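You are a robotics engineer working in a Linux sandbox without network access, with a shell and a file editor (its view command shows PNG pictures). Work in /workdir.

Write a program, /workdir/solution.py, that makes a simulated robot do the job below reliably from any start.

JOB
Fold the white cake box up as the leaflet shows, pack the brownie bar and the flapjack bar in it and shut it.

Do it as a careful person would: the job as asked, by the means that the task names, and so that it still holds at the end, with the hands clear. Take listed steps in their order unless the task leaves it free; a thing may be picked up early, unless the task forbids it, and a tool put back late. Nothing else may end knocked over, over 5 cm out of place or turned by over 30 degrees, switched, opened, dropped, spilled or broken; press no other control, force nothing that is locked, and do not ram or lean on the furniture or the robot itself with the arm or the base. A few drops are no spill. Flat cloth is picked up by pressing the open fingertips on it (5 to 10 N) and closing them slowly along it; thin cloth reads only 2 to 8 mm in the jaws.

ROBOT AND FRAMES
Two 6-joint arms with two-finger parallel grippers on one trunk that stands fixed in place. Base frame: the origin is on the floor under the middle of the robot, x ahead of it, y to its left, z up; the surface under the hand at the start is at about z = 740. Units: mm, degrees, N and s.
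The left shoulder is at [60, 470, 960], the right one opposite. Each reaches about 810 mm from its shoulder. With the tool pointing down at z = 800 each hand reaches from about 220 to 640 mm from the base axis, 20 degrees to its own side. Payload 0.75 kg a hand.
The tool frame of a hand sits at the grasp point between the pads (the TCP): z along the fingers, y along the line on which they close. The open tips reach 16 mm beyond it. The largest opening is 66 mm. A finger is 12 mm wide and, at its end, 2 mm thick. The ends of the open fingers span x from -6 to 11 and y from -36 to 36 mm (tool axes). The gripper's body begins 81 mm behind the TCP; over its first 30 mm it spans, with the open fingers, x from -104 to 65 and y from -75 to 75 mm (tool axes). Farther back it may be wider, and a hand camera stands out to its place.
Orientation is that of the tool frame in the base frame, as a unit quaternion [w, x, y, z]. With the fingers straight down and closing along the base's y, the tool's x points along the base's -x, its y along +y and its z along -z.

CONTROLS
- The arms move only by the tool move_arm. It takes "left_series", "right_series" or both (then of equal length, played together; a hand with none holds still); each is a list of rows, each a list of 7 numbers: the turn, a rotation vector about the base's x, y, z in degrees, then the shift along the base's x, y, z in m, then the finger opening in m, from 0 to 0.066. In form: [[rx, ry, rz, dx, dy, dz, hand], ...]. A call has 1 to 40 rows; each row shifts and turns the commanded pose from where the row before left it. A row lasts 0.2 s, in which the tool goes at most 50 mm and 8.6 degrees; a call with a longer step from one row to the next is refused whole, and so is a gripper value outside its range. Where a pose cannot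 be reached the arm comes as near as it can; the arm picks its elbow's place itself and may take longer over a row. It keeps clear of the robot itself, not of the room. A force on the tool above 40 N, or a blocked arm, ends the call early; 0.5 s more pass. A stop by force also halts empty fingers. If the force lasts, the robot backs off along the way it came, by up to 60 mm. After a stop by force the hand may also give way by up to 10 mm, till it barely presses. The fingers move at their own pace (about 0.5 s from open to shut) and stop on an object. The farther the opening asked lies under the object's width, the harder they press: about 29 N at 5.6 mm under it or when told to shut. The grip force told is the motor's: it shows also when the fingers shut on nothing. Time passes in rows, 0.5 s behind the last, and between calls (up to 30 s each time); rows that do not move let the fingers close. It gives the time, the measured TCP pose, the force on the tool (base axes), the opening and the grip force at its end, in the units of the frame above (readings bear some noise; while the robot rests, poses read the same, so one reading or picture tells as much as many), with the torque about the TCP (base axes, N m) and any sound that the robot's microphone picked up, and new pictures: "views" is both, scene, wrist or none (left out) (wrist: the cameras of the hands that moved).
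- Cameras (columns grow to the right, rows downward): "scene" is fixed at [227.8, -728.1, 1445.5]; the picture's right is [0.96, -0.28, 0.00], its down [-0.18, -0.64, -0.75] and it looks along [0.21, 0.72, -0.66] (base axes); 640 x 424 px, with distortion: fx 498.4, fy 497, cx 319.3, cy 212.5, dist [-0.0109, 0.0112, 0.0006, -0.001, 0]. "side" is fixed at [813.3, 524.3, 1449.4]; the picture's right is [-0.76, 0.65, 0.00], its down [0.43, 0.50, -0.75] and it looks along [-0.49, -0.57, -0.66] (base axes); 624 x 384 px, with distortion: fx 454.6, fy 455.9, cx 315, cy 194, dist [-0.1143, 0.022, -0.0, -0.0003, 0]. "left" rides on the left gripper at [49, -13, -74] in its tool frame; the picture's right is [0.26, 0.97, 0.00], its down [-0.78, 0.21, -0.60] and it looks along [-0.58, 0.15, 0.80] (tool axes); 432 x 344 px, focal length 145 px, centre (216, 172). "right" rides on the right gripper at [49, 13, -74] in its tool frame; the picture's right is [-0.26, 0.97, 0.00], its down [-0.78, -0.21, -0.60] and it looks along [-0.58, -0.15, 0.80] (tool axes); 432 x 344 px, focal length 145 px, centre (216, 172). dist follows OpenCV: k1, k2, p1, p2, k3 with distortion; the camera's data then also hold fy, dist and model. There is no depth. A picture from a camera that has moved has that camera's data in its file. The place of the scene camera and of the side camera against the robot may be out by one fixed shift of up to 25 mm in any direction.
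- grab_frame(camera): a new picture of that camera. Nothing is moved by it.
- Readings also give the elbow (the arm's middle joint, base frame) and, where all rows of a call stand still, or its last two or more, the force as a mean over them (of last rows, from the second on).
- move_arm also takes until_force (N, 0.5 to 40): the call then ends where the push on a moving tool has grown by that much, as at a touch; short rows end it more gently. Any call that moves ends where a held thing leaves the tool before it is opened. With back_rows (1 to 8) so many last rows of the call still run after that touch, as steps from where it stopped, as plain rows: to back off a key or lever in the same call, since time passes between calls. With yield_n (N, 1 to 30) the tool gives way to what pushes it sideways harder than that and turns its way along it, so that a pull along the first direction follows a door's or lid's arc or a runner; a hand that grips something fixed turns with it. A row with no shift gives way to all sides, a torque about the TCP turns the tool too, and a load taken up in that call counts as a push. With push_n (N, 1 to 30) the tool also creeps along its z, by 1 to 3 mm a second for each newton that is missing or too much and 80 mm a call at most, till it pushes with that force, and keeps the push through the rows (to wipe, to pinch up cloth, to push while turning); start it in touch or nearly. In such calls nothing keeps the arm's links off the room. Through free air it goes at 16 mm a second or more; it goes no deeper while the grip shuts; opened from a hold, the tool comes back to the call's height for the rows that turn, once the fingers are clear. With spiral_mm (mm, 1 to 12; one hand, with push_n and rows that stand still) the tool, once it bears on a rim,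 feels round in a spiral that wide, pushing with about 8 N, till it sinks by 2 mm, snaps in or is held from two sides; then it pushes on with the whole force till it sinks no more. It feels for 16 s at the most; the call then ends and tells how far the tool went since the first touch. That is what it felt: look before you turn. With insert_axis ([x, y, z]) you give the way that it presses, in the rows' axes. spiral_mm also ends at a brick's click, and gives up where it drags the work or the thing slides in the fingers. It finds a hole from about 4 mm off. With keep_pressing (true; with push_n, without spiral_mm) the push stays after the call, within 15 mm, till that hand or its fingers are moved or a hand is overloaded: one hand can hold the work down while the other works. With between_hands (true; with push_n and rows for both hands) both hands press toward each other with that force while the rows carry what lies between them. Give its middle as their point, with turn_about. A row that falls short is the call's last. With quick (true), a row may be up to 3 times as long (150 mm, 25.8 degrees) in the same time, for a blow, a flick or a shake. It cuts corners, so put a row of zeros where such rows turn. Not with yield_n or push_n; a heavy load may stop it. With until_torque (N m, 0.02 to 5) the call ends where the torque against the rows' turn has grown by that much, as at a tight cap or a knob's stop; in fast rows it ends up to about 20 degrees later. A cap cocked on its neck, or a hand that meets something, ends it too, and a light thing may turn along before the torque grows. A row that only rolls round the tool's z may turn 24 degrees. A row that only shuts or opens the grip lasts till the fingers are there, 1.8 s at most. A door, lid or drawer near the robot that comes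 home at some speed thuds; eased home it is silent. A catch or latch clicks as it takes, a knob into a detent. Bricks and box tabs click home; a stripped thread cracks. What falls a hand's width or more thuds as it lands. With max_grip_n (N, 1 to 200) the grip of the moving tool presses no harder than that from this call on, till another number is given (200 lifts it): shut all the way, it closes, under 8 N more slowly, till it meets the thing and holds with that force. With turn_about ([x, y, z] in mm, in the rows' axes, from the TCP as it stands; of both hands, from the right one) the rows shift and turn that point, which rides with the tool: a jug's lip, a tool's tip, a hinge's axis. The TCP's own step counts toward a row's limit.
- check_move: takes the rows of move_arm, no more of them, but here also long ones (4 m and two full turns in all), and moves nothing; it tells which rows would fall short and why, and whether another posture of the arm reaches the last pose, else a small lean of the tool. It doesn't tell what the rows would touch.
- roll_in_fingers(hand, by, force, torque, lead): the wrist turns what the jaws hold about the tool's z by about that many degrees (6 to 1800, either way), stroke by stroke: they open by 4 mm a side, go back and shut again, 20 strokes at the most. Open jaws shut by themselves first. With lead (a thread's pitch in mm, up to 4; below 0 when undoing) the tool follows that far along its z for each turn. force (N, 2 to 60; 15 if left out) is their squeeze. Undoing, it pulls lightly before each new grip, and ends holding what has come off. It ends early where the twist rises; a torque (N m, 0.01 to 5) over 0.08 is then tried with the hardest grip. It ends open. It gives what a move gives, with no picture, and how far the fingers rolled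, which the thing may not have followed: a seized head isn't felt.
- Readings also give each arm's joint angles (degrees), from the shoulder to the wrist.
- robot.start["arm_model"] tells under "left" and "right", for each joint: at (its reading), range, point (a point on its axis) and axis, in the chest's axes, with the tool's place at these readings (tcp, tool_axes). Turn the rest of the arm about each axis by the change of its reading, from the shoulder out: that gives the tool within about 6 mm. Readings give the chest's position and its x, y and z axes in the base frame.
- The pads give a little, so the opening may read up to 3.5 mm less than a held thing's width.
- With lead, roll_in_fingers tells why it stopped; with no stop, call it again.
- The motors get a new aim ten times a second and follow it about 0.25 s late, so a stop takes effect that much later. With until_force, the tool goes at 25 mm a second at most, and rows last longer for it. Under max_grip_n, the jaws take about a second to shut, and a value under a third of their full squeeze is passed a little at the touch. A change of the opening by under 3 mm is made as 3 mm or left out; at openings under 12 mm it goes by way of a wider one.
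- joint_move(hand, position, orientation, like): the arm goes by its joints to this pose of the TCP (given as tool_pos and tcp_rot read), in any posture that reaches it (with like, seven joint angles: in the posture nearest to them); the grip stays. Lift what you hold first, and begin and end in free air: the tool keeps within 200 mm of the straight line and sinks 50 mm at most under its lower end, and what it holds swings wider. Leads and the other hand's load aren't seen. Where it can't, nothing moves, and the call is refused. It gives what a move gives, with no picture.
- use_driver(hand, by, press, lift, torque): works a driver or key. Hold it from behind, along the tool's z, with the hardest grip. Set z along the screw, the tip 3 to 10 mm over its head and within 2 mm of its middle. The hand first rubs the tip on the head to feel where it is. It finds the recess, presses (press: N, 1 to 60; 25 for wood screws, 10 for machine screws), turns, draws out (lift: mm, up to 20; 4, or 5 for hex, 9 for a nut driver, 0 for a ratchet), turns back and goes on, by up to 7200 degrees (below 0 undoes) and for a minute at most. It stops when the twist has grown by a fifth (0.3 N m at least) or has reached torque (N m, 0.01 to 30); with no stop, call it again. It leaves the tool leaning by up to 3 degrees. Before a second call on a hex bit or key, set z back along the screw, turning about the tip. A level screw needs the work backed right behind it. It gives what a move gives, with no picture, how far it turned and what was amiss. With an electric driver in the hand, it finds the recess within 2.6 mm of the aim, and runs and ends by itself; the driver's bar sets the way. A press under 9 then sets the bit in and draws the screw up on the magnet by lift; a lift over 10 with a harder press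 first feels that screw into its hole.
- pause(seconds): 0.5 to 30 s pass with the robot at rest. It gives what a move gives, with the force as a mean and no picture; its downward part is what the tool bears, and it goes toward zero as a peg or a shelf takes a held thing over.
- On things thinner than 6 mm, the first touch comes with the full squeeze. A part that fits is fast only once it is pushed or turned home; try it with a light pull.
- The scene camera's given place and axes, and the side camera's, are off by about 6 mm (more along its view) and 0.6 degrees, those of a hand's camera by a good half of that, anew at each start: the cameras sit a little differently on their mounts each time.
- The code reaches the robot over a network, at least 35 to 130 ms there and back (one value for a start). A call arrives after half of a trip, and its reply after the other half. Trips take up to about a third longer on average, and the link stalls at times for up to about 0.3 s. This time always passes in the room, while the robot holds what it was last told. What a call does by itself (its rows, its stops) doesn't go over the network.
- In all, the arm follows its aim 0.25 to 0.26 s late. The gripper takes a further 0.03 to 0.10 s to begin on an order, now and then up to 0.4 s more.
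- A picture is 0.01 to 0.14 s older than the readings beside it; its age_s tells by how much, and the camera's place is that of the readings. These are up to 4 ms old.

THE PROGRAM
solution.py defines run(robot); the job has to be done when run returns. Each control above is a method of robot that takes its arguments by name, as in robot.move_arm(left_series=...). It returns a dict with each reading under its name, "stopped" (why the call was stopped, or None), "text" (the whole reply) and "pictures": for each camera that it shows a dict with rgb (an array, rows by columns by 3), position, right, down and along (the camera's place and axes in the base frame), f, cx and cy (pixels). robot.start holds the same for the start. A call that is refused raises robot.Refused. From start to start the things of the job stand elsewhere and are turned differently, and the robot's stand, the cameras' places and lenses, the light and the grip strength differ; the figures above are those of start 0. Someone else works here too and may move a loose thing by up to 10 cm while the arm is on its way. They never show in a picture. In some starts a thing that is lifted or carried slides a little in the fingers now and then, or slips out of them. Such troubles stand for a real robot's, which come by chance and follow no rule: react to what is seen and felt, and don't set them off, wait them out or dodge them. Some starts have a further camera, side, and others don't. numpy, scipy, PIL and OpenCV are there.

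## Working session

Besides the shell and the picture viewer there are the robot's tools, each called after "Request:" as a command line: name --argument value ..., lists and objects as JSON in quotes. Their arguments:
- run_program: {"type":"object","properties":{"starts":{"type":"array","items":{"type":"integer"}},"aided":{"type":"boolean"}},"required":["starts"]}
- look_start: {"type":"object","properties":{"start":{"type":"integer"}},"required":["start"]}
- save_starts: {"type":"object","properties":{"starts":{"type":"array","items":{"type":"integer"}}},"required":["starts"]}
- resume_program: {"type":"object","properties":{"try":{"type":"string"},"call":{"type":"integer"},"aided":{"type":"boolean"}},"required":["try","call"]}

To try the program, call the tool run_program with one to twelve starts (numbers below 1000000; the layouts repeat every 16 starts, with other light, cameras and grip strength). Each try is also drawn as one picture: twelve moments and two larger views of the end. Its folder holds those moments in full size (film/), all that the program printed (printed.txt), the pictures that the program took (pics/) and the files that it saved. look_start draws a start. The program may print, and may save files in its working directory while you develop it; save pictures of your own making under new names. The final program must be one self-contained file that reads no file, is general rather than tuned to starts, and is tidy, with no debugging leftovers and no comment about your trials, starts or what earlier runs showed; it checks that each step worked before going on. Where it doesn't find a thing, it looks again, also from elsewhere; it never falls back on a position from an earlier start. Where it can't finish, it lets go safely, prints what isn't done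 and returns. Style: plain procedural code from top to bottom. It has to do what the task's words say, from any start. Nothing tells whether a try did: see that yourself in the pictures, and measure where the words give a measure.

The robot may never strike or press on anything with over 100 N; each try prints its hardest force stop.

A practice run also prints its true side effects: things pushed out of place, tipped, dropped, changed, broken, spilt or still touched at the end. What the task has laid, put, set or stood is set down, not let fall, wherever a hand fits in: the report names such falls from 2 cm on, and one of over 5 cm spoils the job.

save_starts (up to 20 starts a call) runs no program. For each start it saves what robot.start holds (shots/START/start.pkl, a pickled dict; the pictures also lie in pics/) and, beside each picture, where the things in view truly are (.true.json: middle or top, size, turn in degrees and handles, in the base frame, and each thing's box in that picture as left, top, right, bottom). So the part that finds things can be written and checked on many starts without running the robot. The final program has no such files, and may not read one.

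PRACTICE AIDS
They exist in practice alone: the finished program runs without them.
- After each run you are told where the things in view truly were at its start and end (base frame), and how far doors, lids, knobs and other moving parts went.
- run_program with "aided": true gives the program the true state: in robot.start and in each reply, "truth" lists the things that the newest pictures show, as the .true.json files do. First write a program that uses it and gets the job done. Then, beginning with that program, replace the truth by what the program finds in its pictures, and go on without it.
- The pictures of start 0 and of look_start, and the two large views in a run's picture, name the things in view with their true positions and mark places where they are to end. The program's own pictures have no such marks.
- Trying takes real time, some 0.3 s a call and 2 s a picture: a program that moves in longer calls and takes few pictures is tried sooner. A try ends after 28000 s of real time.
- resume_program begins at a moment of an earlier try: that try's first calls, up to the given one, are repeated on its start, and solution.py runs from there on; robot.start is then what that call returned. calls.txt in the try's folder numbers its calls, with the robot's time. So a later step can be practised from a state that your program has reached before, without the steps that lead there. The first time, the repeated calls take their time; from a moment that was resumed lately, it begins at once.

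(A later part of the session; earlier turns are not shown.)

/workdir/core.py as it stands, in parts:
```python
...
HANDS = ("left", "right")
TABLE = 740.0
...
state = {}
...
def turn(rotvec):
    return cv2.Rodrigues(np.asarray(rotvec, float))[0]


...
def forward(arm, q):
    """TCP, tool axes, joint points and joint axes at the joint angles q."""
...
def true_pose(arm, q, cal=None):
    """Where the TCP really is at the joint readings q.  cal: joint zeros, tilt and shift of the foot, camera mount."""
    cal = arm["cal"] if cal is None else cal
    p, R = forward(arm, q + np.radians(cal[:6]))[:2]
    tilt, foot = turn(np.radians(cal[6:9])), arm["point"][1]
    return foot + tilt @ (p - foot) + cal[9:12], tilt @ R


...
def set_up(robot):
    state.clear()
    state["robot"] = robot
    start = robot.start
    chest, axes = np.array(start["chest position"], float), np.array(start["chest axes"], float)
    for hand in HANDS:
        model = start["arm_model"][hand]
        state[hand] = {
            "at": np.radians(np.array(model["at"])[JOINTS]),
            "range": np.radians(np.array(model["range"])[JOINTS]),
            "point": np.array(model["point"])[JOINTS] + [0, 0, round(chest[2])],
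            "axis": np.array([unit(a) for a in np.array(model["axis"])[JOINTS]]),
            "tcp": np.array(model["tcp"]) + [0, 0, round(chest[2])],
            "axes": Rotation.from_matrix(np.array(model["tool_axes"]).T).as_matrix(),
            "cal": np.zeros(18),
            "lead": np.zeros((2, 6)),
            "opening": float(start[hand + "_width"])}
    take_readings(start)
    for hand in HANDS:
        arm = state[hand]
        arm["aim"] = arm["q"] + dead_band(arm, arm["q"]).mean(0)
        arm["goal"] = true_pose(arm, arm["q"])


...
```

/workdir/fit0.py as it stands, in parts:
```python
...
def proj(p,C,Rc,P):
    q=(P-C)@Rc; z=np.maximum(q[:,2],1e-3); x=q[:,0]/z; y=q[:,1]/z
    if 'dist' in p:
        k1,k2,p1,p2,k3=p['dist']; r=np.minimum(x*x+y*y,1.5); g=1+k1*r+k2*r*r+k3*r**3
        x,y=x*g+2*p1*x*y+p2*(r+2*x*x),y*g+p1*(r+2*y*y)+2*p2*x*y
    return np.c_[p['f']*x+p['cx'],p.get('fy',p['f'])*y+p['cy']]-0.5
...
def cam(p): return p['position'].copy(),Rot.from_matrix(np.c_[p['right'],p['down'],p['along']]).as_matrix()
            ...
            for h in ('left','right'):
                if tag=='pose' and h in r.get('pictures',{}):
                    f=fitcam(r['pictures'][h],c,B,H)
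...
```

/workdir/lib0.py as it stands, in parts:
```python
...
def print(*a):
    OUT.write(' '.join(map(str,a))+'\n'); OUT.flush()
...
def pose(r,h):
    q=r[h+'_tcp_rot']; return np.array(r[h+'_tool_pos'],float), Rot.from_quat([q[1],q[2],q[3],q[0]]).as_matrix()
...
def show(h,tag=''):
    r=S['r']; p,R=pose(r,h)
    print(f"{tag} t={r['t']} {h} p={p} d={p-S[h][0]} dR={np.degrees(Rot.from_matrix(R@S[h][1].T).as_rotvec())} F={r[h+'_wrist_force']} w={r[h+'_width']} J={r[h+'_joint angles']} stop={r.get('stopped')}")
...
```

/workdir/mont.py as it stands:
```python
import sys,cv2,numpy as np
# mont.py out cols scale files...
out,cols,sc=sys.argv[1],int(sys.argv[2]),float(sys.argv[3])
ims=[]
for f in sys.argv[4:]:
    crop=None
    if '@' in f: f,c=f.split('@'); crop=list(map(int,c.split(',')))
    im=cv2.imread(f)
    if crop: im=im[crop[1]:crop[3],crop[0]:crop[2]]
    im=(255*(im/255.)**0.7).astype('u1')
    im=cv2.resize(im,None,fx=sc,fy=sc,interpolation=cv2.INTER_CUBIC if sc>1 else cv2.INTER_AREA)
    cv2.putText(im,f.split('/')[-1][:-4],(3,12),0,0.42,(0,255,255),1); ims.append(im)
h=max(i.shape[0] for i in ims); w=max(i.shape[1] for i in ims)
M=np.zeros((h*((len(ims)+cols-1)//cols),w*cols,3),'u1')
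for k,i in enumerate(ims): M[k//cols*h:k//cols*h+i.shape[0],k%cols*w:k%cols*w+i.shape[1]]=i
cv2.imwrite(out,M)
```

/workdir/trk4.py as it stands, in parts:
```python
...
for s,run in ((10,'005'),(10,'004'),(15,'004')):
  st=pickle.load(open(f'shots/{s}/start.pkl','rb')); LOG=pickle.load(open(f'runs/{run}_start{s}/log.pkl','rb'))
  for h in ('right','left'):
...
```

View /workdir/v/leaf.png

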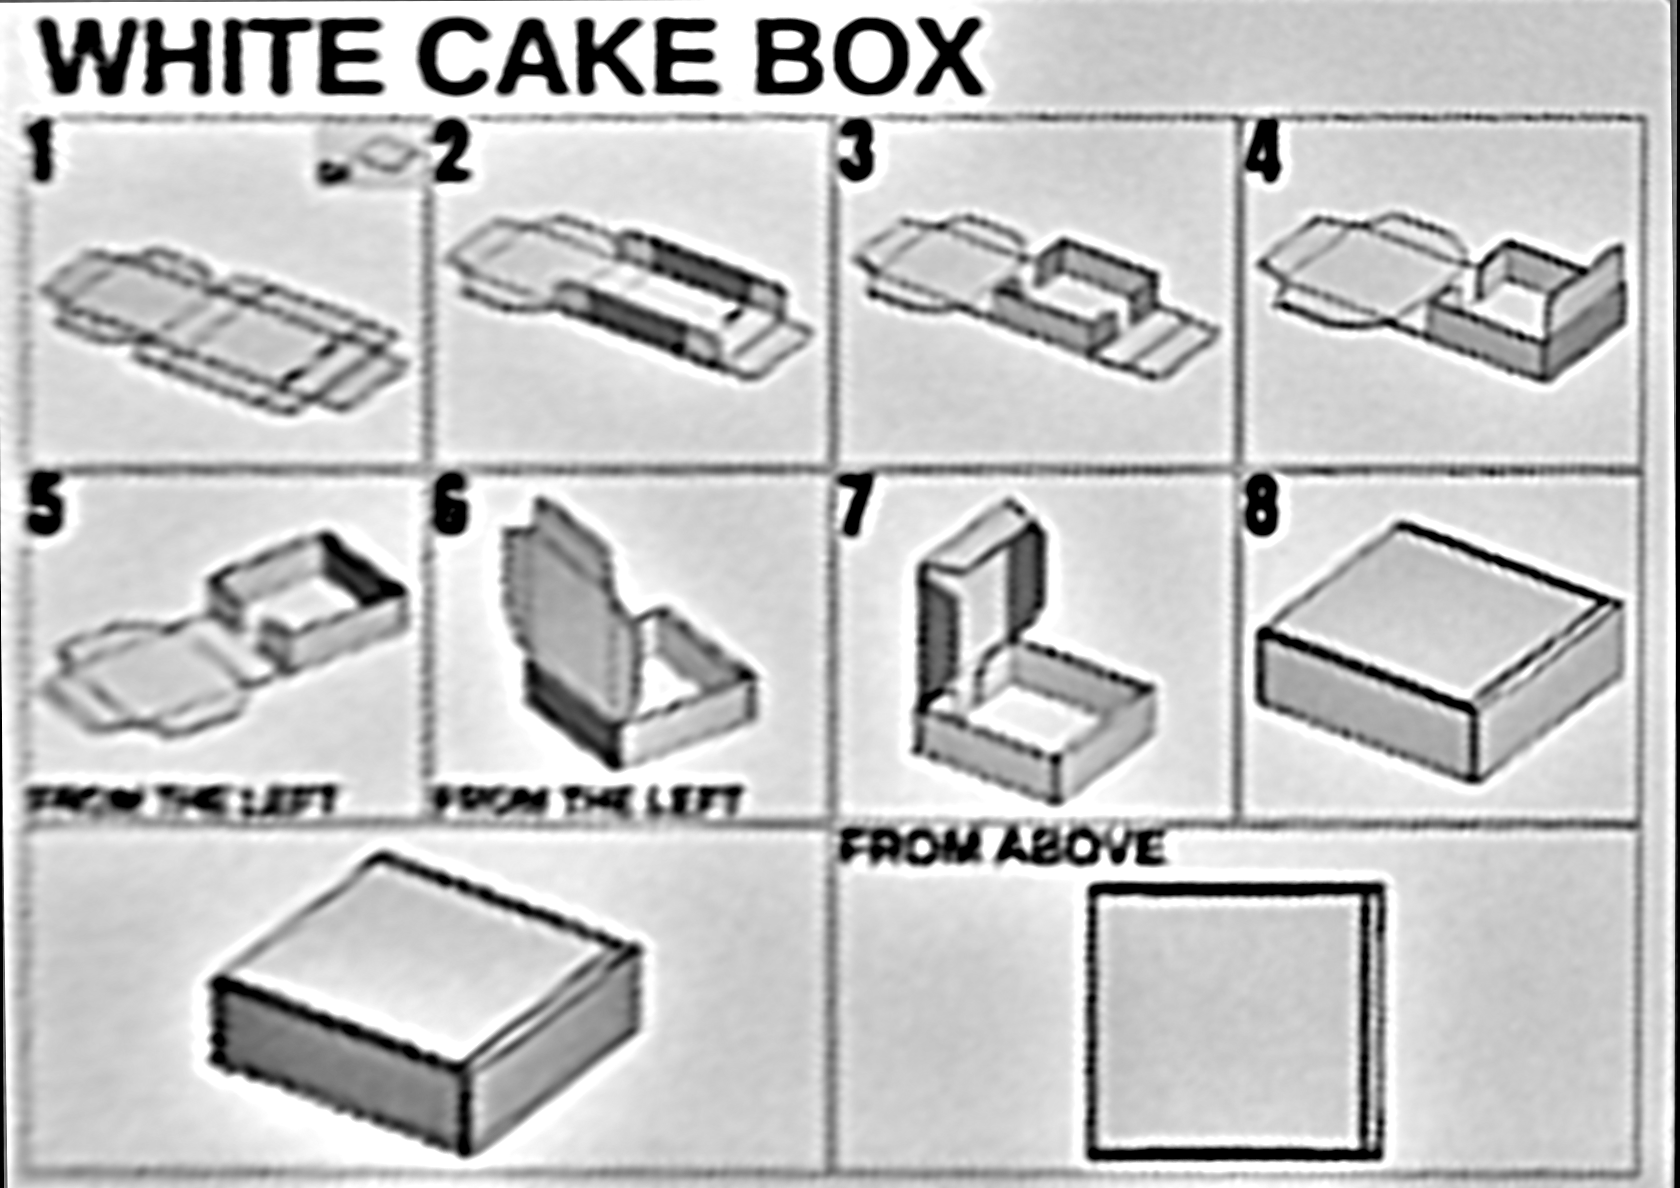

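```bash
cd /workdir && ls runs/012_start10 runs/012_start10/film runs/012_start10/pics | head -80; cat runs/011_start10/out.txt; cat exp/e9.py | head -40
```

```text
runs/012_start10:
calls.txt
film
film.png
log.pkl
out.txt
pics
printed.txt
solution.py
state.pkl

runs/012_start10/film:
00_0s.png
01_17s.png
02_34s.png
03_55s.png
04_62s.png
05_78s.png
06_92s.png
07_113s.png
08_125s.png
09_172s.png
10_203s.png
11_233s.png

runs/012_start10/pics:
042_right.json
042_right.png
042_scene.json
042_scene.png
043_right.json
043_right.png
043_scene.json
043_scene.png
044_right.json
044_right.png
044_scene.json
044_scene.png
045_right.json
045_right.png
045_scene.json
045_scene.png
048_scene.json
048_scene.png
050_right.json
050_right.png
050_scene.json
050_scene.png
051_right.json
051_right.png
051_scene.json
051_scene.png
054_scene.json
054_scene.png
056_right.json
056_right.png
056_scene.json
056_scene.png
057_right.json
057_right.png
057_scene.json
057_scene.png
060_scene.json
060_scene.png
062_right.json
062_right.png
062_scene.json
062_scene.png
063_right.json
063_right.png
063_scene.json
063_scene.png
066_scene.json
066_scene.png
071_scene.json
071_scene.png
074_scene.json
074_scene.png
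077_scene.json
077_scene.png
#5 touch L tip=[46.7 43.7  6.5] miss=[ 1.7 -1.3  3.5] F=[-13.  13.   8.] q5=30 
#6 press L tip=[46.4 44.6  5.7] miss=[0. 0. 0.] F=[ 11. -13.  22.] q5=29 
  rebox box [425.0, -81.0, 741.0] 176.0 0 
VARIANT 0.3 7 5 66
#12 down R tip=[-109.    -8.5   12.9] miss=[1.4 1.5 3.4] F=[ -6. -11.   9.] q5=42 
#13 in R tip=[-103.5   -6.2   12.7] miss=[-7.1  3.8  2.3] F=[-11. -14.   9.] q5=42 box [424.0, -80.0, 741.0] 176.0 0 
#14 a R tip=[-95.7  -8.5  25.4] miss=[-0.9  1.5 -1. ] F=[ 0.  1. -9.] q5=44 box [424.0, -80.0, 741.0] 176.0 0 
#15 a R tip=[-88.   -9.4  41.9] miss=[-0.1  0.6 -1.3] F=[-1. -1. -9.] q5=46 box [424.0, -80.0, 741.0] 176.0 0 
  rebox box [424.0, -80.0, 741.0] 176.0 0 
VARIANT 0.3 14 4 66
#22 down R tip=[-109.9  -10.1   13. ] miss=[ 0.5 -0.1  3.6] F=[-3. -8. 11.] q5=42 
#23 in R tip=[-102.4   -5.9   12.6] miss=[-13.    4.1   2.1] F=[-20. -19.  14.] q5=43 box [424.0, -80.0, 741.0] 176.0 0 
#24 a R tip=[-101.3   -7.2   20.6] miss=[-13.2   2.8  -5.7] F=[-11.  -2. -10.] q5=45 box [425.0, -80.0, 741.0] 176.0 0 RS=9
#25 a R tip=[-81.4  -9.6  44.4] miss=[0.8 0.4 1.2] F=[-1. -1. -9.] q5=47 box [425.0, -80.0, 741.0] 176.0 0 RS=2
  rebox box [425.0, -80.0, 741.0] 176.0 0 RS=2
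VARIANT 0.08 12 4 66
#30 down R tip=[-108.9   -9.6    5.3] miss=[0.2 0.4 2.7] F=[ -6. -10.  10.] q5=48 
#31 in R tip=[-101.2   -7.7    5. ] miss=[-11.1   2.3   1.4] F=[-17. -16.   9.] q5=49 box [425.0, -79.0, 741.0] 176.0 0 RS=2
#32 a R tip=[-100.1   -8.1   14.1] miss=[-11.4   1.9  -5.4] F=[ -7.   2. -10.] q5=51 box [425.0, -79.0, 741.0] 176.0 0 RS=13
#33 a R tip=[-93.6  -9.1  30.4] miss=[-11.    0.9  -5.9] F=[ -8.   0. -10.] q5=53 box [426.0, -80.0, 741.0] 177.0 0 RS=32
def run(robot):
    robot=begin10(robot)
    try:
        press('left',[45,45,5],[0.3,-0.6,-1],[-1,0,0],force=20)
        rebox(); Y=-10
        z,y=[0.3,0.1,-1],[1,0,0.3]
        P=lambda x,h: at([x,Y,h],z,y,66,-1)
        move(right=P(-150,50)); move(right=P(-142,12),step=8); settle('right',tries=2); tell('set',*HANDS)
        move(right=P(-142,2),step=3,free=False); tell('down','right')
        move(right=P(-128,2),step=2,free=False,views='both'); tell('in',*HANDS)
        for a in (5,10,17,25,35,50,65,80):
            a=np.radians(a); r=46
            move(right=P(-81.5-r*np.cos(a),2+r*np.sin(a)*(1-0.15*np.sin(a))),step=2,free=False,views='both'); tell(f'a',*HANDS)
        for x,h in ((-82,40),(-62,35),(-50,22),(-45,12)):
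            move(right=P(x,h),step=3,free=False,views='both'); tell(f'fold',*HANDS)
            move(right=[P(-82,40),P(-140,40)],step=5,free=False,views='both'); tell(f'free',*HANDS)
            r=robot.pause(seconds=10); rebox()
            move(right=[P(-140,25),P(-110,30),P(-82,40)],step=5,free=False)
    finally: dump()
```

```bash
cd /workdir && cat > lay.py <<'E'
import json,glob,numpy as np,cv2,pickle
H=np.load('half.npy'); O=np.vstack([H,(H*[-1,1])[::-1]])
tiles=[]
for s in range(16):
    T={}
    for f in glob.glob(f'shots/{s}/pics/*.true.json'):
        for t in json.load(open(f))['things']: T[t['name']]=t
    im=np.full((300,390,3),255,'u1')
    px=lambda P: np.c_[165-P[:,1]*0.3,290-P[:,0]*0.3].astype(np.int32)
    def poly(c,yaw,P,col):
        a=np.radians(yaw); R=np.array([[np.cos(a),-np.sin(a)],[np.sin(a),np.cos(a)]]); cv2.polylines(im,[px(np.array(c[:2])+P@R.T)],True,col,1)
    for y in (470,-470):
        cv2.circle(im,tuple(px(np.array([[60,y]]))[0]),180,(200,200,200))
    cv2.line(im,(0,230),(390,230),(0,200,0)); cv2.line(im,(165,0),(165,300),(220,220,220))
    txt=''
    for n,t in T.items():
        if n=='white cake box': poly(t['centre'],t['yaw']+180,O,(0,0,0))
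        elif 'size' in t and 'centre' in t:
            w,h=t['size'][:2]; poly(t['centre'],t['yaw'],np.array([[w,h],[-w,h],[-w,-h],[w,-h]])/2,(0,0,255) if 'bar' in n else (255,0,0))
            if 'bar' not in n: txt+=f" {n} {t['centre']} {t['yaw']}"
    print(s,T.get('white cake box',{}).get('centre'),T.get('white cake box',{}).get('yaw'),txt)
    cv2.putText(im,str(s),(3,14),0,.5,0); tiles.append(im)
cv2.imwrite('v/a.png',np.vstack([np.hstack(tiles[i:i+4]) for i in range(0,16,4)]))
E
python3 lay.py; which gcc cc g++ clang tcc
```

```text
0 [415.0, -58.0, 741.0] -161.0 
1 [371.0, -75.0, 741.0] -154.0 
2 [419.0, -128.0, 741.0] -157.0 
3 [361.0, -89.0, 741.0] -163.0 
4 [449.0, -41.0, 741.0] 150.0 
5 [409.0, -111.0, 741.0] -175.0  leaflet [680.0, -38.0, 873.0] -82.0
6 [420.0, -283.0, 741.0] 141.0  leaflet [505.0, -550.0, 873.0] -132.0
7 [342.0, -123.0, 741.0] -152.0 
8 [388.0, -192.0, 741.0] -165.0 
9 [292.0, -20.0, 741.0] -151.0 
10 [425.0, -81.0, 741.0] 176.0 
11 [358.0, -59.0, 741.0] 158.0 
12 [343.0, -166.0, 741.0] 160.0 
13 [364.0, -102.0, 742.0] 156.0 
14 [395.0, -107.0, 741.0] 160.0 
15 [448.0, -91.0, 741.0] -178.0 which: no gcc in (/usr/local/sbin:/usr/local/bin:/usr/sbin:/usr/bin:/sbin:/bin)
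which: no cc in (/usr/local/sbin:/usr/local/bin:/usr/sbin:/usr/bin:/sbin:/bin)
which: no g++ in (/usr/local/sbin:/usr/local/bin:/usr/sbin:/usr/bin:/sbin:/bin)
which: no clang in (/usr/local/sbin:/usr/local/bin:/usr/sbin:/usr/bin:/sbin:/bin)
which: no tcc in (/usr/local/sbin:/usr/local/bin:/usr/sbin:/usr/bin:/sbin:/bin)
```

View /workdir/v/a.png

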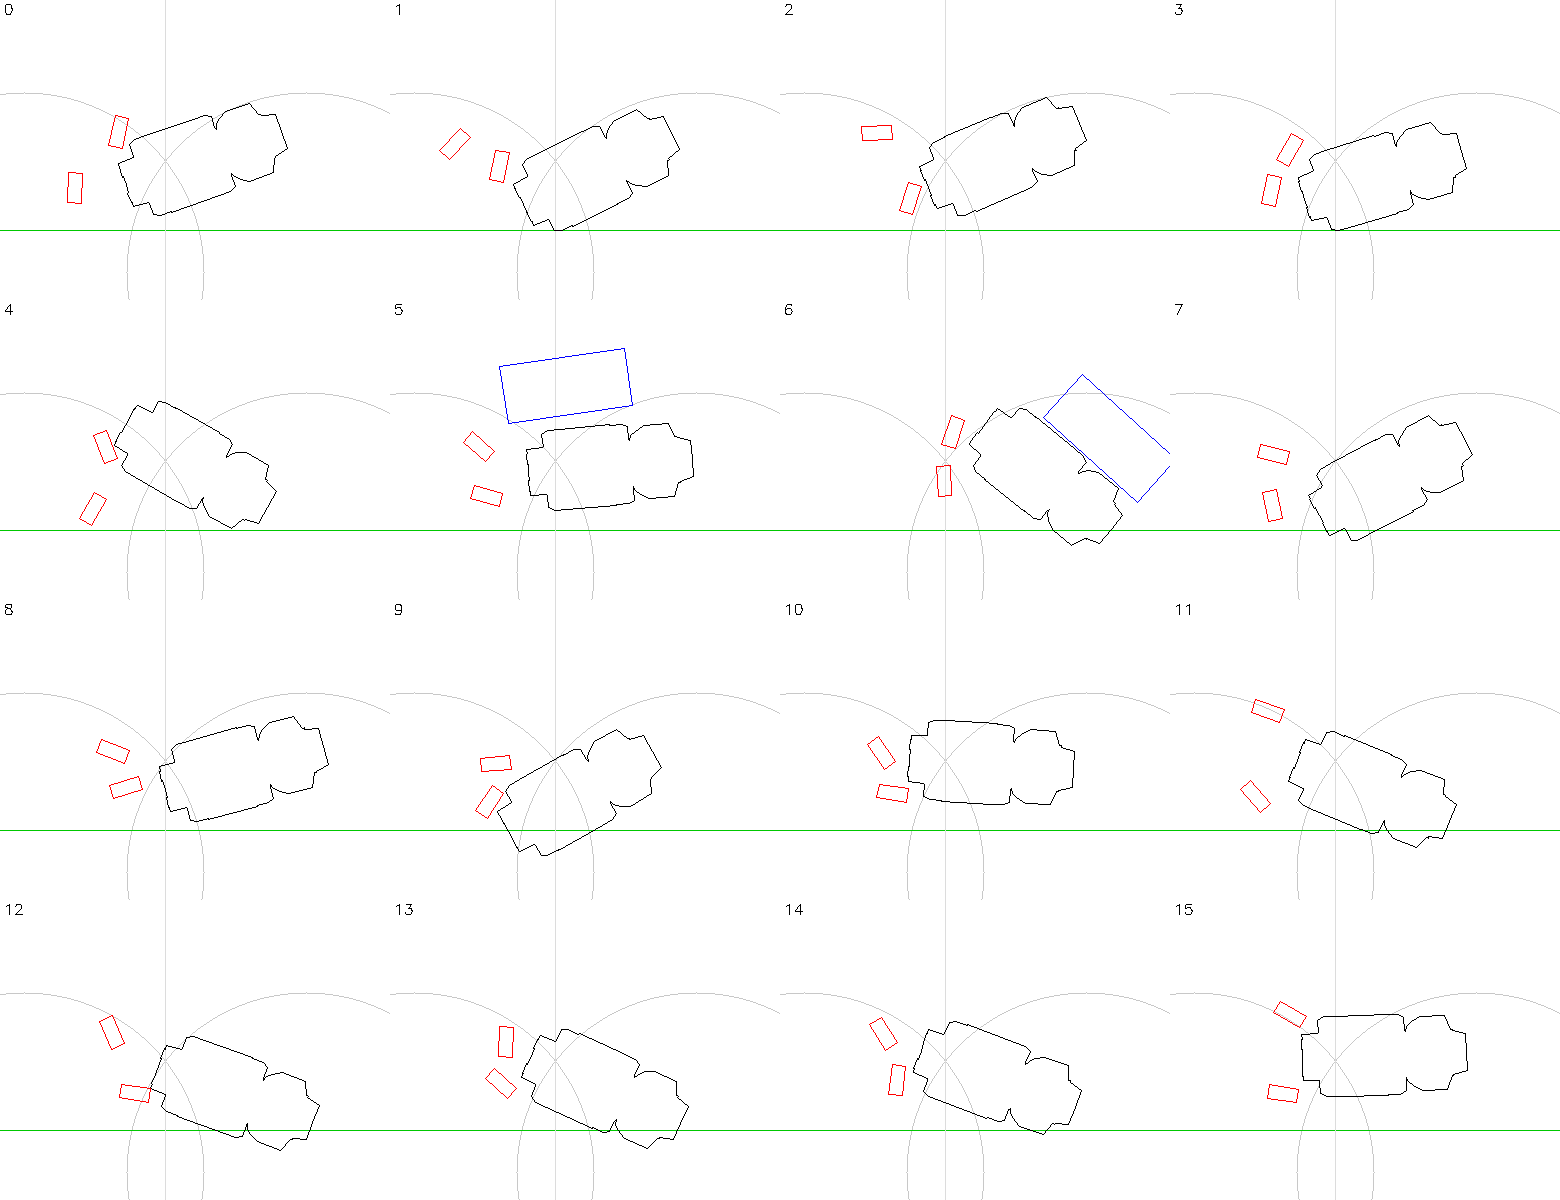

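```bash
cd /workdir && cat > lay2.py <<'E'
import pickle,numpy as np,cv2,sys
from fit0 import proj,cam
tiles=[]
K=0.3
v,u=np.mgrid[0:300,0:390]; P=np.c_[((290-v)/K).ravel(),((165-u)/K).ravel(),np.full(u.size,741.)]
for s in range(16):
    st=pickle.load(open(f'shots/{s}/start.pkl','rb')); ims=[]
    for n in st['pictures']:
        p=st['pictures'][n]; C,R=cam(p); uv=proj(p,C,R,P).astype('f4'); uv[((P-C)@R)[:,2]<20]=-9
        im=cv2.remap(p['rgb'],uv[:,0].reshape(u.shape),uv[:,1].reshape(u.shape),1).astype('f4')
        im/=np.percentile(p['rgb'],98); ims.append((n,im))
    d=dict(ims); out=d['scene'].copy()
    for n in ('side','right','left'):
        if n in d:
            m=(out.max(2)<0.2)&(d[n].max(2)>out.max(2)); out[m]=d[n][m]
    im=np.ascontiguousarray((255*out.clip(0,1)**.7).astype('u1')[...,::-1])
    for x in (200,400,600): cv2.line(im,(0,int(290-x*K)),(390,int(290-x*K)),(0,0,255))
    cv2.line(im,(165,0),(165,300),(0,0,255)); cv2.putText(im,str(s),(3,14),0,.5,(0,255,255)); tiles.append(im)
cv2.imwrite('v/a.png',np.vstack([np.hstack(tiles[i:i+4]) for i in range(0,16,4)]))
E
python3 lay2.py
```

```text
(no output)
```

View /workdir/v/a.png

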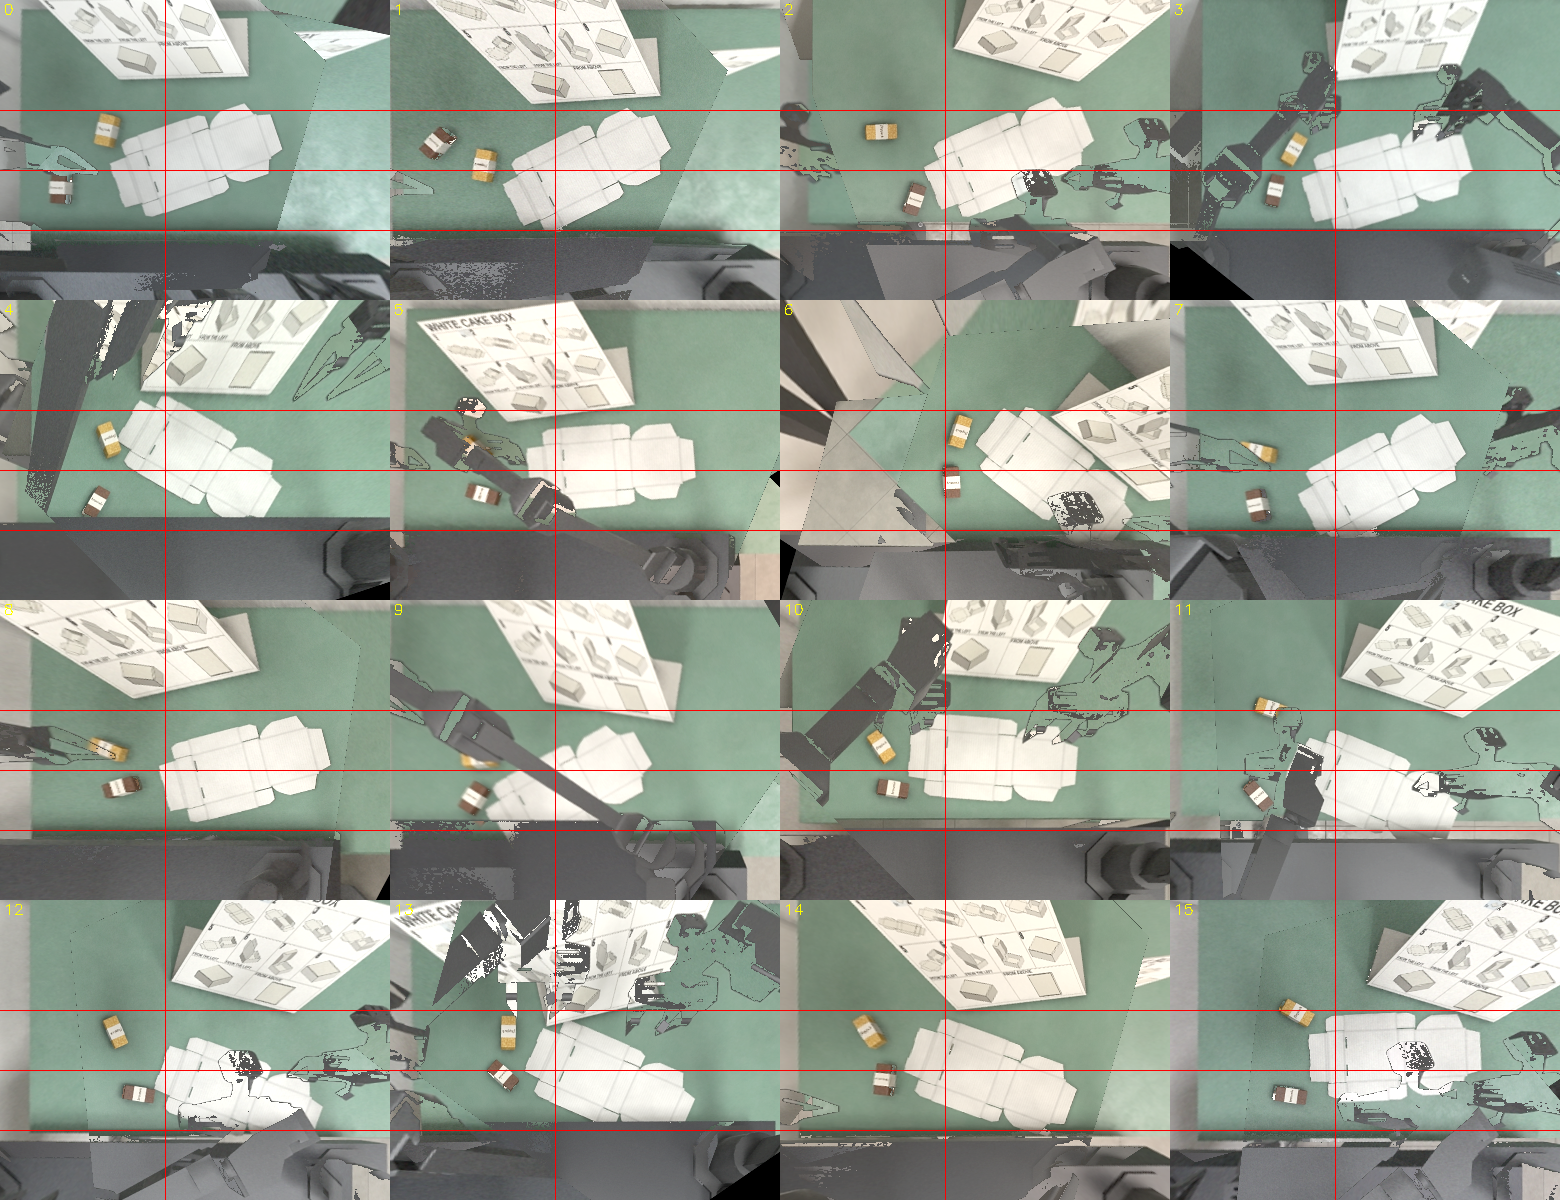

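```bash
cd /workdir && python3 mont.py v/a.png 2 1.3 runs/012_start10/pics/045_right.png runs/012_start10/pics/057_right.png runs/012_start10/pics/057_scene.png@150,80,580,424 runs/012_start10/pics/062_right.png; grep -n "pose" exp/e3.py | head; cat exp/e3.py | head -50
```

```text
21:            go(**{h:(p,R,66 if n%5 else 0)},tag='pose',views='both' if n%6==0 else 'wrist')
def run(robot):
    init(robot); b=truth(robot.start)['box']; boxframe(b['centre'],b['yaw']+180)
    rng=np.random.default_rng(int(b['centre'][0]))
    D=frame([0,0,-1],[0,1,0]); park={'left':[330,330,980],'right':[330,-380,980]}
    go(left=(park['left'],D,66),right=(park['right'],D,66),views='both')
    for h in ('right','left'):
        A=Arm(robot.start,h); sg=1 if h=='left' else -1; n=0
        for it in range(3000):
            if n>=26: break
            p=np.array([rng.uniform(300,480),rng.uniform(-220,30) if h=='right' else rng.uniform(-120,110),rng.uniform(830,920)])
            z=unit([rng.uniform(-.5,.5),-sg*rng.uniform(-.3,.9),-1]); a=rng.uniform(-2,2); R=frame(z,[np.sin(a),np.cos(a),0])
            wr=p-200*z
            if wr[0]<260 or wr[0]>500: continue
            q=jq(S['r'],h); p0,R0,_=S[h]; rv=Rot.from_matrix(R@R0.T).as_rotvec(); ok=True
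            for t in np.linspace(0,1,15):
                pp=p0+t*(p-p0); RR=Rot.from_rotvec(t*rv).as_matrix()@R0
                q=A.ik(pp,RR,q)
                if not(np.all(q>A.rng[:,0]+.1) and np.all(q<A.rng[:,1]-.1) and q[4]>.3 and q[2]>.5) or np.linalg.norm(A.fk(q)[0]-pp)>.1: ok=False;break
            if not ok: continue
            n+=1
            go(**{h:(p,R,66 if n%5 else 0)},tag='pose',views='both' if n%6==0 else 'wrist')
        go(**{h:(park[h],D,66)})
    dump()
```

View /workdir/v/a.png

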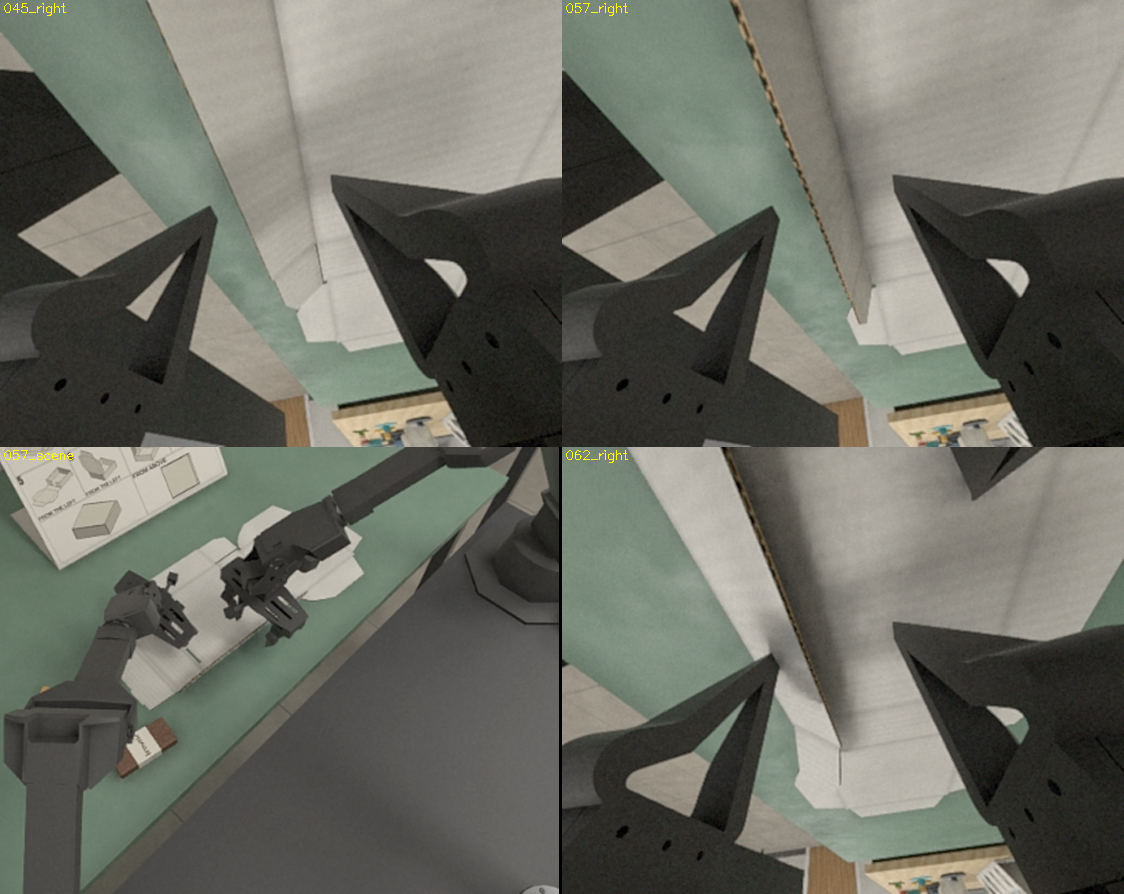

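```bash
cd /workdir && cat > vis.py <<'E'

# ---------------------------------------------------------------- the blank

# Box frame: origin under the middle of the floor, Y toward the front wall, X across, Z up.
CARD = 3.0
HALF_OUTLINE = np.array([
    (0, 198.8), (28, 198.8), (28, 201.7), (62, 201.7), (62, 198.8), (76.1, 198.8), (79.2, 146.3), (83, 144), (123, 144),
    (133.1, 124), (133.1, 84), (135, 84), (135, -84), (133.1, -84), (133.1, -123), (123, -143.2), (83, -143.2),
    (76.8, -145.5), (91.7, -150.7), (106.6, -166.6), (122.4, -195.2), (122.4, -278.9), (77.1, -296.6), (77.1, -303),
    (72.7, -303), (60.7, -347.9), (0, -347.9)])
OUTLINE = np.vstack([HALF_OUTLINE, HALF_OUTLINE[::-1] * [-1, 1]])


def place_of(pose):
    """Origin and axes of something that lies on the table at (x, y, yaw in degrees)."""
    return np.array([pose[0], pose[1], TABLE]), turn([0, 0, np.radians(pose[2])])


def samples_along(corners, spacing=6.0):
    """Points along a line of corners, with the line's direction at each."""
    points, along = [], []
    for a, b in zip(corners[:-1], corners[1:]):
        length = np.linalg.norm(b - a)
        if length > 10:
            for t in np.linspace(2.5 / length, 1 - 2.5 / length, max(2, int(length / spacing))):
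                points.append(a + t * (b - a))
                along.append((b - a) / length)
    return np.array(points), np.array(along)


def flat_edges(below=np.inf):
    """Points, directions and outward normals of the flat blank's outline, as far as it lies below this Y."""
    points, along = samples_along(np.c_[OUTLINE, np.full(len(OUTLINE), CARD - 0.5)])
    keep = points[:, 1] < below
    return points[keep], along[keep], np.cross([0, 0, 1], along[keep])


# ---------------------------------------------------------------- cameras

def views_in(reply):
    """The pictures of a reply, each with its camera's data and its pixels sorted by colour."""
    views = []
    for name, picture in (reply.get("pictures") or {}).items():
        view = {key: picture[key] for key in ("f", "fy", "cx", "cy", "dist") if key in picture}
        place = np.array(picture["position"], float)
        axes = Rotation.from_matrix(np.column_stack([picture["right"], picture["down"], picture["along"]])).as_matrix()
        if name in HANDS:
            arm = state[name]
            p, R = forward(arm, arm["q"])[:2]
            place, axes = arm.setdefault("mount", (R.T @ (place - p), R.T @ axes))
            view["q"] = arm["q"].copy()
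        else:
            state.setdefault(name, {"cal": np.zeros(6)})
        rgb = np.asarray(picture["rgb"], np.float32)
        soft = cv2.GaussianBlur(rgb, (0, 0), 1.2)
        light = soft.mean(2)
        bright = light > np.percentile(light, 92)
        tint = np.log((soft[..., 1] + 4) / (soft[..., 0] + 4))
        tint -= np.percentile(tint[bright], 30)
        view.update(name=name, place=place, axes=axes, rgb=rgb, red=cv2.GaussianBlur(rgb[..., 0], (0, 0), 0.6),
                    table=(tint > 0.14) & (light > 25),
                    card=(np.abs(tint) < 0.08) & (light > 0.55 * np.percentile(light, 95)))
        views.append(view)
    return views


def camera_pose(view, cal=None):
    cal = state[view["name"]]["cal"] if cal is None else cal
    p, R = true_pose(state[view["name"]], view["q"], cal) if "q" in view else (np.zeros(3), np.eye(3))
    return p + R @ (view["place"] + cal[-6:-3]), R @ turn(np.radians(cal[-3:])) @ view["axes"]


def project(view, points, pose=None):
    """Pixel (column, row) of each point; far outside the picture for points behind the camera."""
    place, axes = pose or camera_pose(view)
    local = (points - place) @ axes
    x, y = (local[..., :2] / np.maximum(local[..., 2:], 1e-3)).T
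    if "dist" in view:
        k1, k2, p1, p2, k3 = view["dist"]
        r = np.minimum(x * x + y * y, 1.5)
        gain = 1 + k1 * r + k2 * r ** 2 + k3 * r ** 3
        x, y = x * gain + 2 * p1 * x * y + p2 * (r + 2 * x * x), y * gain + p1 * (r + 2 * y * y) + 2 * p2 * x * y
    return np.array([view["f"] * x + view["cx"], view.get("fy", view["f"]) * y + view["cy"]]).T - 0.5


def sample(image, pixels, order=1):
    pixels = pixels.clip(-9, 3000)
    return map_coordinates(image.astype(np.float32), [pixels[..., 1], pixels[..., 0]], order=order, cval=0)


def table_grid(cell, height):
    """Points of a level plane over the table, rows along x and columns along y."""
    x, y = np.meshgrid(np.arange(40, 860, cell), np.arange(-800, 600, cell), indexing="ij")
    return np.dstack([x, y, np.full(x.shape, TABLE + height)])


# ---------------------------------------------------------------- finding and measuring the box

def search_blank(views):
    """Rough pose of the flat blank: where its outline has card inside and table outside."""
    cell, reach = 5.0, 78
    grid = table_grid(cell, CARD)
    seen = sum(sample(view["card"] * 1.0 - view["table"], project(view, grid), 0) for view in views)
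    seen = np.pad(np.clip(seen, -1.5, 1.5).astype(np.float32), reach)
    best = (-np.inf, None)
    for yaw in range(-180, 180, 4):
        inside = np.zeros((2 * reach + 1, 2 * reach + 1), np.uint8)
        corners = OUTLINE @ place_of((0, 0, yaw))[1][:2, :2].T / cell + reach
        cv2.fillPoly(inside, [np.round(corners[:, ::-1]).astype(np.int32)], 1)
        around = cv2.dilate(inside, cv2.getStructuringElement(cv2.MORPH_ELLIPSE, (11, 11))) - inside
        score = cv2.matchTemplate(seen, (inside / inside.sum() - around / around.sum()).astype(np.float32), cv2.TM_CCORR)
        spot = np.unravel_index(score.argmax(), score.shape)
        if score[spot] > best[0]:
            best = (score[spot], np.array([*grid[spot][:2], yaw]))
    return best


def find_edges(view, edges, pose, reach):
    """The model's edge points that show as card against table within `reach` pixels, and where they show."""
    origin, axes = place_of(pose)
    points, along, outward = (part @ axes.T for part in edges)
    points, camera = points + origin, camera_pose(view)
    pixels = project(view, points, camera)
    normal = (project(view, points + along, camera) - pixels)[:, ::-1] * [-1, 1]
    normal *= np.sign(((project(view, points + outward, camera) - pixels) * normal).sum(1))[:, None]
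    normal /= np.linalg.norm(normal, axis=1)[:, None] + 1e-9
    steps = np.arange(-reach - 4, reach + 4.01, 0.5)
    line = pixels[:, None] + steps[None, :, None] * normal[:, None]
    red = sample(view["red"], line)
    drop = (red[:, 7:-9] - red[:, 9:-7]) * sample(view["table"], line[:, 16:], 0) * sample(view["card"], line[:, :-16], 0)
    k = drop.argmax(1).clip(1, drop.shape[1] - 2)
    a, b, c = (drop[np.arange(len(k)), k + i] for i in (-1, 0, 1))
    found = (b > 8) & (a > 0) & (c > 0) & (b >= a) & (b >= c)
    offset = steps[k + 8] + 0.5 * np.clip(0.5 * (a - c) / np.minimum(a - 2 * b + c, -1e-6), -1, 1)
    return edges[0][found], (pixels + offset[:, None] * normal)[found], normal[found]


def edge_errors(view, found, pose, cal):
    origin, axes = place_of(pose)
    return ((project(view, origin + found[0] @ axes.T, camera_pose(view, cal)) - found[1]) * found[2]).sum(1)


def find_fingertips(views):
    """Pixels of the two open fingertips in a hand's camera, or None: the corners that stay dark in all its pictures."""
    light = np.max([view["rgb"].mean(2) for view in views], 0)
    tips = []
    for column, row in np.round(fingertip_pixels(views[0], np.zeros(18))).astype(int):
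        window = cv2.resize(light[row - 20:row + 20, column - 20:column + 20], None, fx=5, fy=5)
        dark, ground = np.percentile(window, 2), np.percentile(window[:60], 5)
        if ground < dark + 30:
            return None
        rows, columns = np.nonzero(window < (dark + ground) / 2)
        lean = 0.6 * np.sign(column - views[0]["cx"] + 10)
        first = np.argmin(rows + lean * columns)
        tips.append([column - 20.4 + columns[first] / 5, row - 20.4 + rows[first] / 5])
    return np.array(tips)


def fingertip_pixels(view, cal):
    mount = view["place"] + cal[-6:-3], turn(np.radians(cal[-3:])) @ view["axes"]
    return project(view, FINGER_CORNERS, mount)


FINGER_CORNERS = np.array([[8.5, -33.0, 16.0], [8.5, 33.0, 16.0]])
ARM_DOUBT = np.array([0.5, 0.5, 0.5, 2.5, 2.5, 2.5, 0.4, 0.4, 0.4, 5, 5, 3, 4, 4, 4, 0.7, 0.7, 0.7])
CAMERA_DOUBT = np.array([15, 15, 15, 0.7, 0.7, 0.7])


def fit_box(views, edges, reaches, calibrate=False):
    """Fit the box's pose, and if asked the errors of arms and cameras, to the edges in the pictures.

    Returns how many edge points agree with the fit."""
    names = sorted({view["name"] for view in views}) if calibrate else []
    sizes = np.cumsum([3] + [len(state[name]["cal"]) for name in names])
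    slots = {name: np.arange(sizes[i], sizes[i + 1]) for i, name in enumerate(names)}
    x = np.concatenate([state["box"]] + [state[name]["cal"] for name in names])
    prior = np.concatenate([state["box"], np.zeros(len(x) - 3)])
    doubt = np.concatenate([[30, 30, 10]] + [ARM_DOUBT if name in HANDS else CAMERA_DOUBT for name in names])
    for reach in reaches:
        terms = []
        for view in views:
            found, slot = find_edges(view, edges, x[:3], reach), slots.get(view["name"])
            if len(found[0]) >= 5:
                terms.append((np.r_[0:3, slot] if calibrate else np.arange(3), reach / 6, 1.0,
                              lambda y, v=view, f=found: edge_errors(v, f, y[:3], y[3:] if calibrate else None)))
        agreeing = sum(int((np.abs(errors(x[slot])) < 1.5).sum()) for slot, _, _, errors in terms)
        for name in names:
            if state[name].get("tips") is not None:
                view = next(view for view in views if view["name"] == name)
                terms.append((slots[name], 3.0, 6.0, lambda y, v=view: (fingertip_pixels(v, y) - state[v["name"]]["tips"]).ravel()))
        for _ in range(3):
            H, g = np.diag(1.0 / doubt ** 2), (x - prior) / doubt ** 2
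            for slot, scale, weight, errors in terms:
                e = errors(x[slot])
                J = np.column_stack([(errors(x[slot] + 0.01 * unit_step) - e) / 0.01 for unit_step in np.eye(len(slot))])
                w = weight / (1 + (e / scale) ** 2) / max(1.0, scale) ** 2
                H[np.ix_(slot, slot)] += J.T @ (J * w[:, None])
                g[slot] += J.T @ (e * w)
            x = x - np.linalg.solve(H, g)
        state["box"] = x[:3]
        for name in names:
            state[name]["cal"] = x[slots[name]]
    return agreeing
E
sed -i 's/^        view.update(name=name/        view.update(name=name/' vis.py
cat > off.py <<'E'
import pickle,numpy as np,time,json,glob
exec(open('core.py').read()+open('vis.py').read())
np.set_printoptions(precision=2,suppress=True,linewidth=200)
class Fake:
    def __init__(s,st): s.start=st
def load(s):
    st=pickle.load(open(f'shots/{s}/start.pkl','rb')); set_up(Fake(st)); return st
def true_of(s):
    T={}
    for f in glob.glob(f'shots/{s}/pics/*.true.json'):
        for t in json.load(open(f))['things']: T[t['name']]=t
    return T
E
cat > t1.py <<'E'
from off import *
for s in range(16):
    st=load(s); V=views_in(st); t=time.time(); sc,pose=search_blank(V); b=true_of(s)['white cake box']; tr=np.array([*b['centre'][:2],(b['yaw']+360)%360-180])
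    state['box']=pose; t1=time.time(); n=fit_box(V,flat_edges(),(20,14,9,5,3,3),True)
    print(s,round(sc,2),pose-tr,n,state['box']-tr,round(t1-t,1),round(time.time()-t1,1),[ (find_fingertips([v]) if find_fingertips([v]) is None else (find_fingertips([v])-fingertip_pixels(v,np.zeros(18))).ravel()) for v in V if 'q' in v], st['left_width'])
E
python3 t1.py
```

```text
0 2.31 [ 0. 13.  1.] 728 [-12.24   1.84   0.15] 0.1 0.2 [array([-3.55, -1.84,  2.71, -4.71]), array([19.36, -9.56,  1.58, -0.71])] 66.0
1 2.46 [-1.  0.  2.] 685 [3.18 3.07 0.28] 0.1 0.2 [array([-16.98, -19.97,   2.24, -14.15]), None] 66.0
2 2.49 [-4. -2.  1.] 700 [ 1.02 -5.97 -0.08] 0.1 0.2 [array([ 1.26, -2.88,  3.09, -4.46]), array([-12.55, -18.58,  -6.1 ,   3.82])] 65.9
3 2.53 [ 9. -6. -1.] 653 [-1.26  5.04 -0.57] 0.1 0.2 [array([7.84, 5.85, 5.46, 6.37]), array([19.02, 12.26, -1.22,  5.87])] 66.0
4 2.24 [16.  6. -2.] 583 [-3.97  5.51  0.04] 0.1 0.2 [array([19.3 ,  6.49, -0.41, -2.38]), array([-2.18,  5.01,  3.64,  5.33])] 65.9
5 2.56 [-4. -4. -1.] 711 [ 4.15 -1.3  -0.55] 0.1 0.2 [array([-4.6 ,  3.29, -5.73,  2.52]), array([ 19.  , -17.85, -18.64,  -5.04])] 66.0
6 1.81 [  0. -17.   3.] 478 [0.46 2.1  0.22] 0.1 0.2 [array([ 4.21, -1.63, 15.12, -4.8 ]), None] 65.9
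7 2.43 [-2.  8.  0.] 633 [-0.2  -0.13 -0.48] 0.1 0.2 [array([ 0.18,  1.4 , -2.86,  2.63]), array([-1.32, -0.01, -2.13,  0.39])] 66.0
8 2.55 [-3. -8.  1.] 697 [-0.79 -1.49 -0.49] 0.1 0.2 [array([ -1.77,  -2.07, -18.87,  11.59]), array([-3.45,  6.39, -1.22,  6.43])] 66.0
9 2.05 [ 3. 20. -1.] 503 [-10.14   9.7    0.47] 0.1 0.2 [array([ 1.67, -3.04, 10.16, -5.84]), array([-2.65,  0.64, -0.4 ,  1.43])] 66.1
10 2.57 [10. -9.  0.] 617 [ 1.74 -0.31 -0.2 ] 0.1 0.2 [array([ 19.55,  18.27,  -0.6 , -18.82]), array([-0.75,  1.94, -0.14,  1.68])] 65.9
11 2.0 [17.  9.  2.] 462 [ 1.08 -3.31 -0.5 ] 0.1 0.2 [array([-1.75,  0.4 , -0.28,  0.78]), array([-0.3 ,  3.09, -2.52,  1.84])] 66.0
12 2.19 [12. -4.  4.] 521 [-0.33 -0.92  0.  ] 0.1 0.2 [array([  5.59,  -1.41,   1.85, -20.07]), array([ 19.29, -20.82,  -1.64,   0.13])] 66.0
13 1.87 [11.  2.  4.] 604 [5.45 0.19 0.74] 0.1 0.2 [array([ 0.46,  0.4 ,  5.05, -1.52]), array([19.18, 10.46, -1.35,  6.34])] 66.0
14 2.48 [ 5. 17.  0.] 749 [ 1.36 -2.6  -0.02] 0.1 0.2 [array([17.23,  2.72, -3.13,  3.6 ]), array([-1.74,  4.13, -3.51,  3.46])] 65.9
15 2.12 [-8. -4. -2.] 681 [0.7  1.07 0.03] 0.1 0.2 [array([ -9.11, -20.51,  -6.38, -20.08]), array([-1.28, -0.46, -1.04,  0.52])] 66.0
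```

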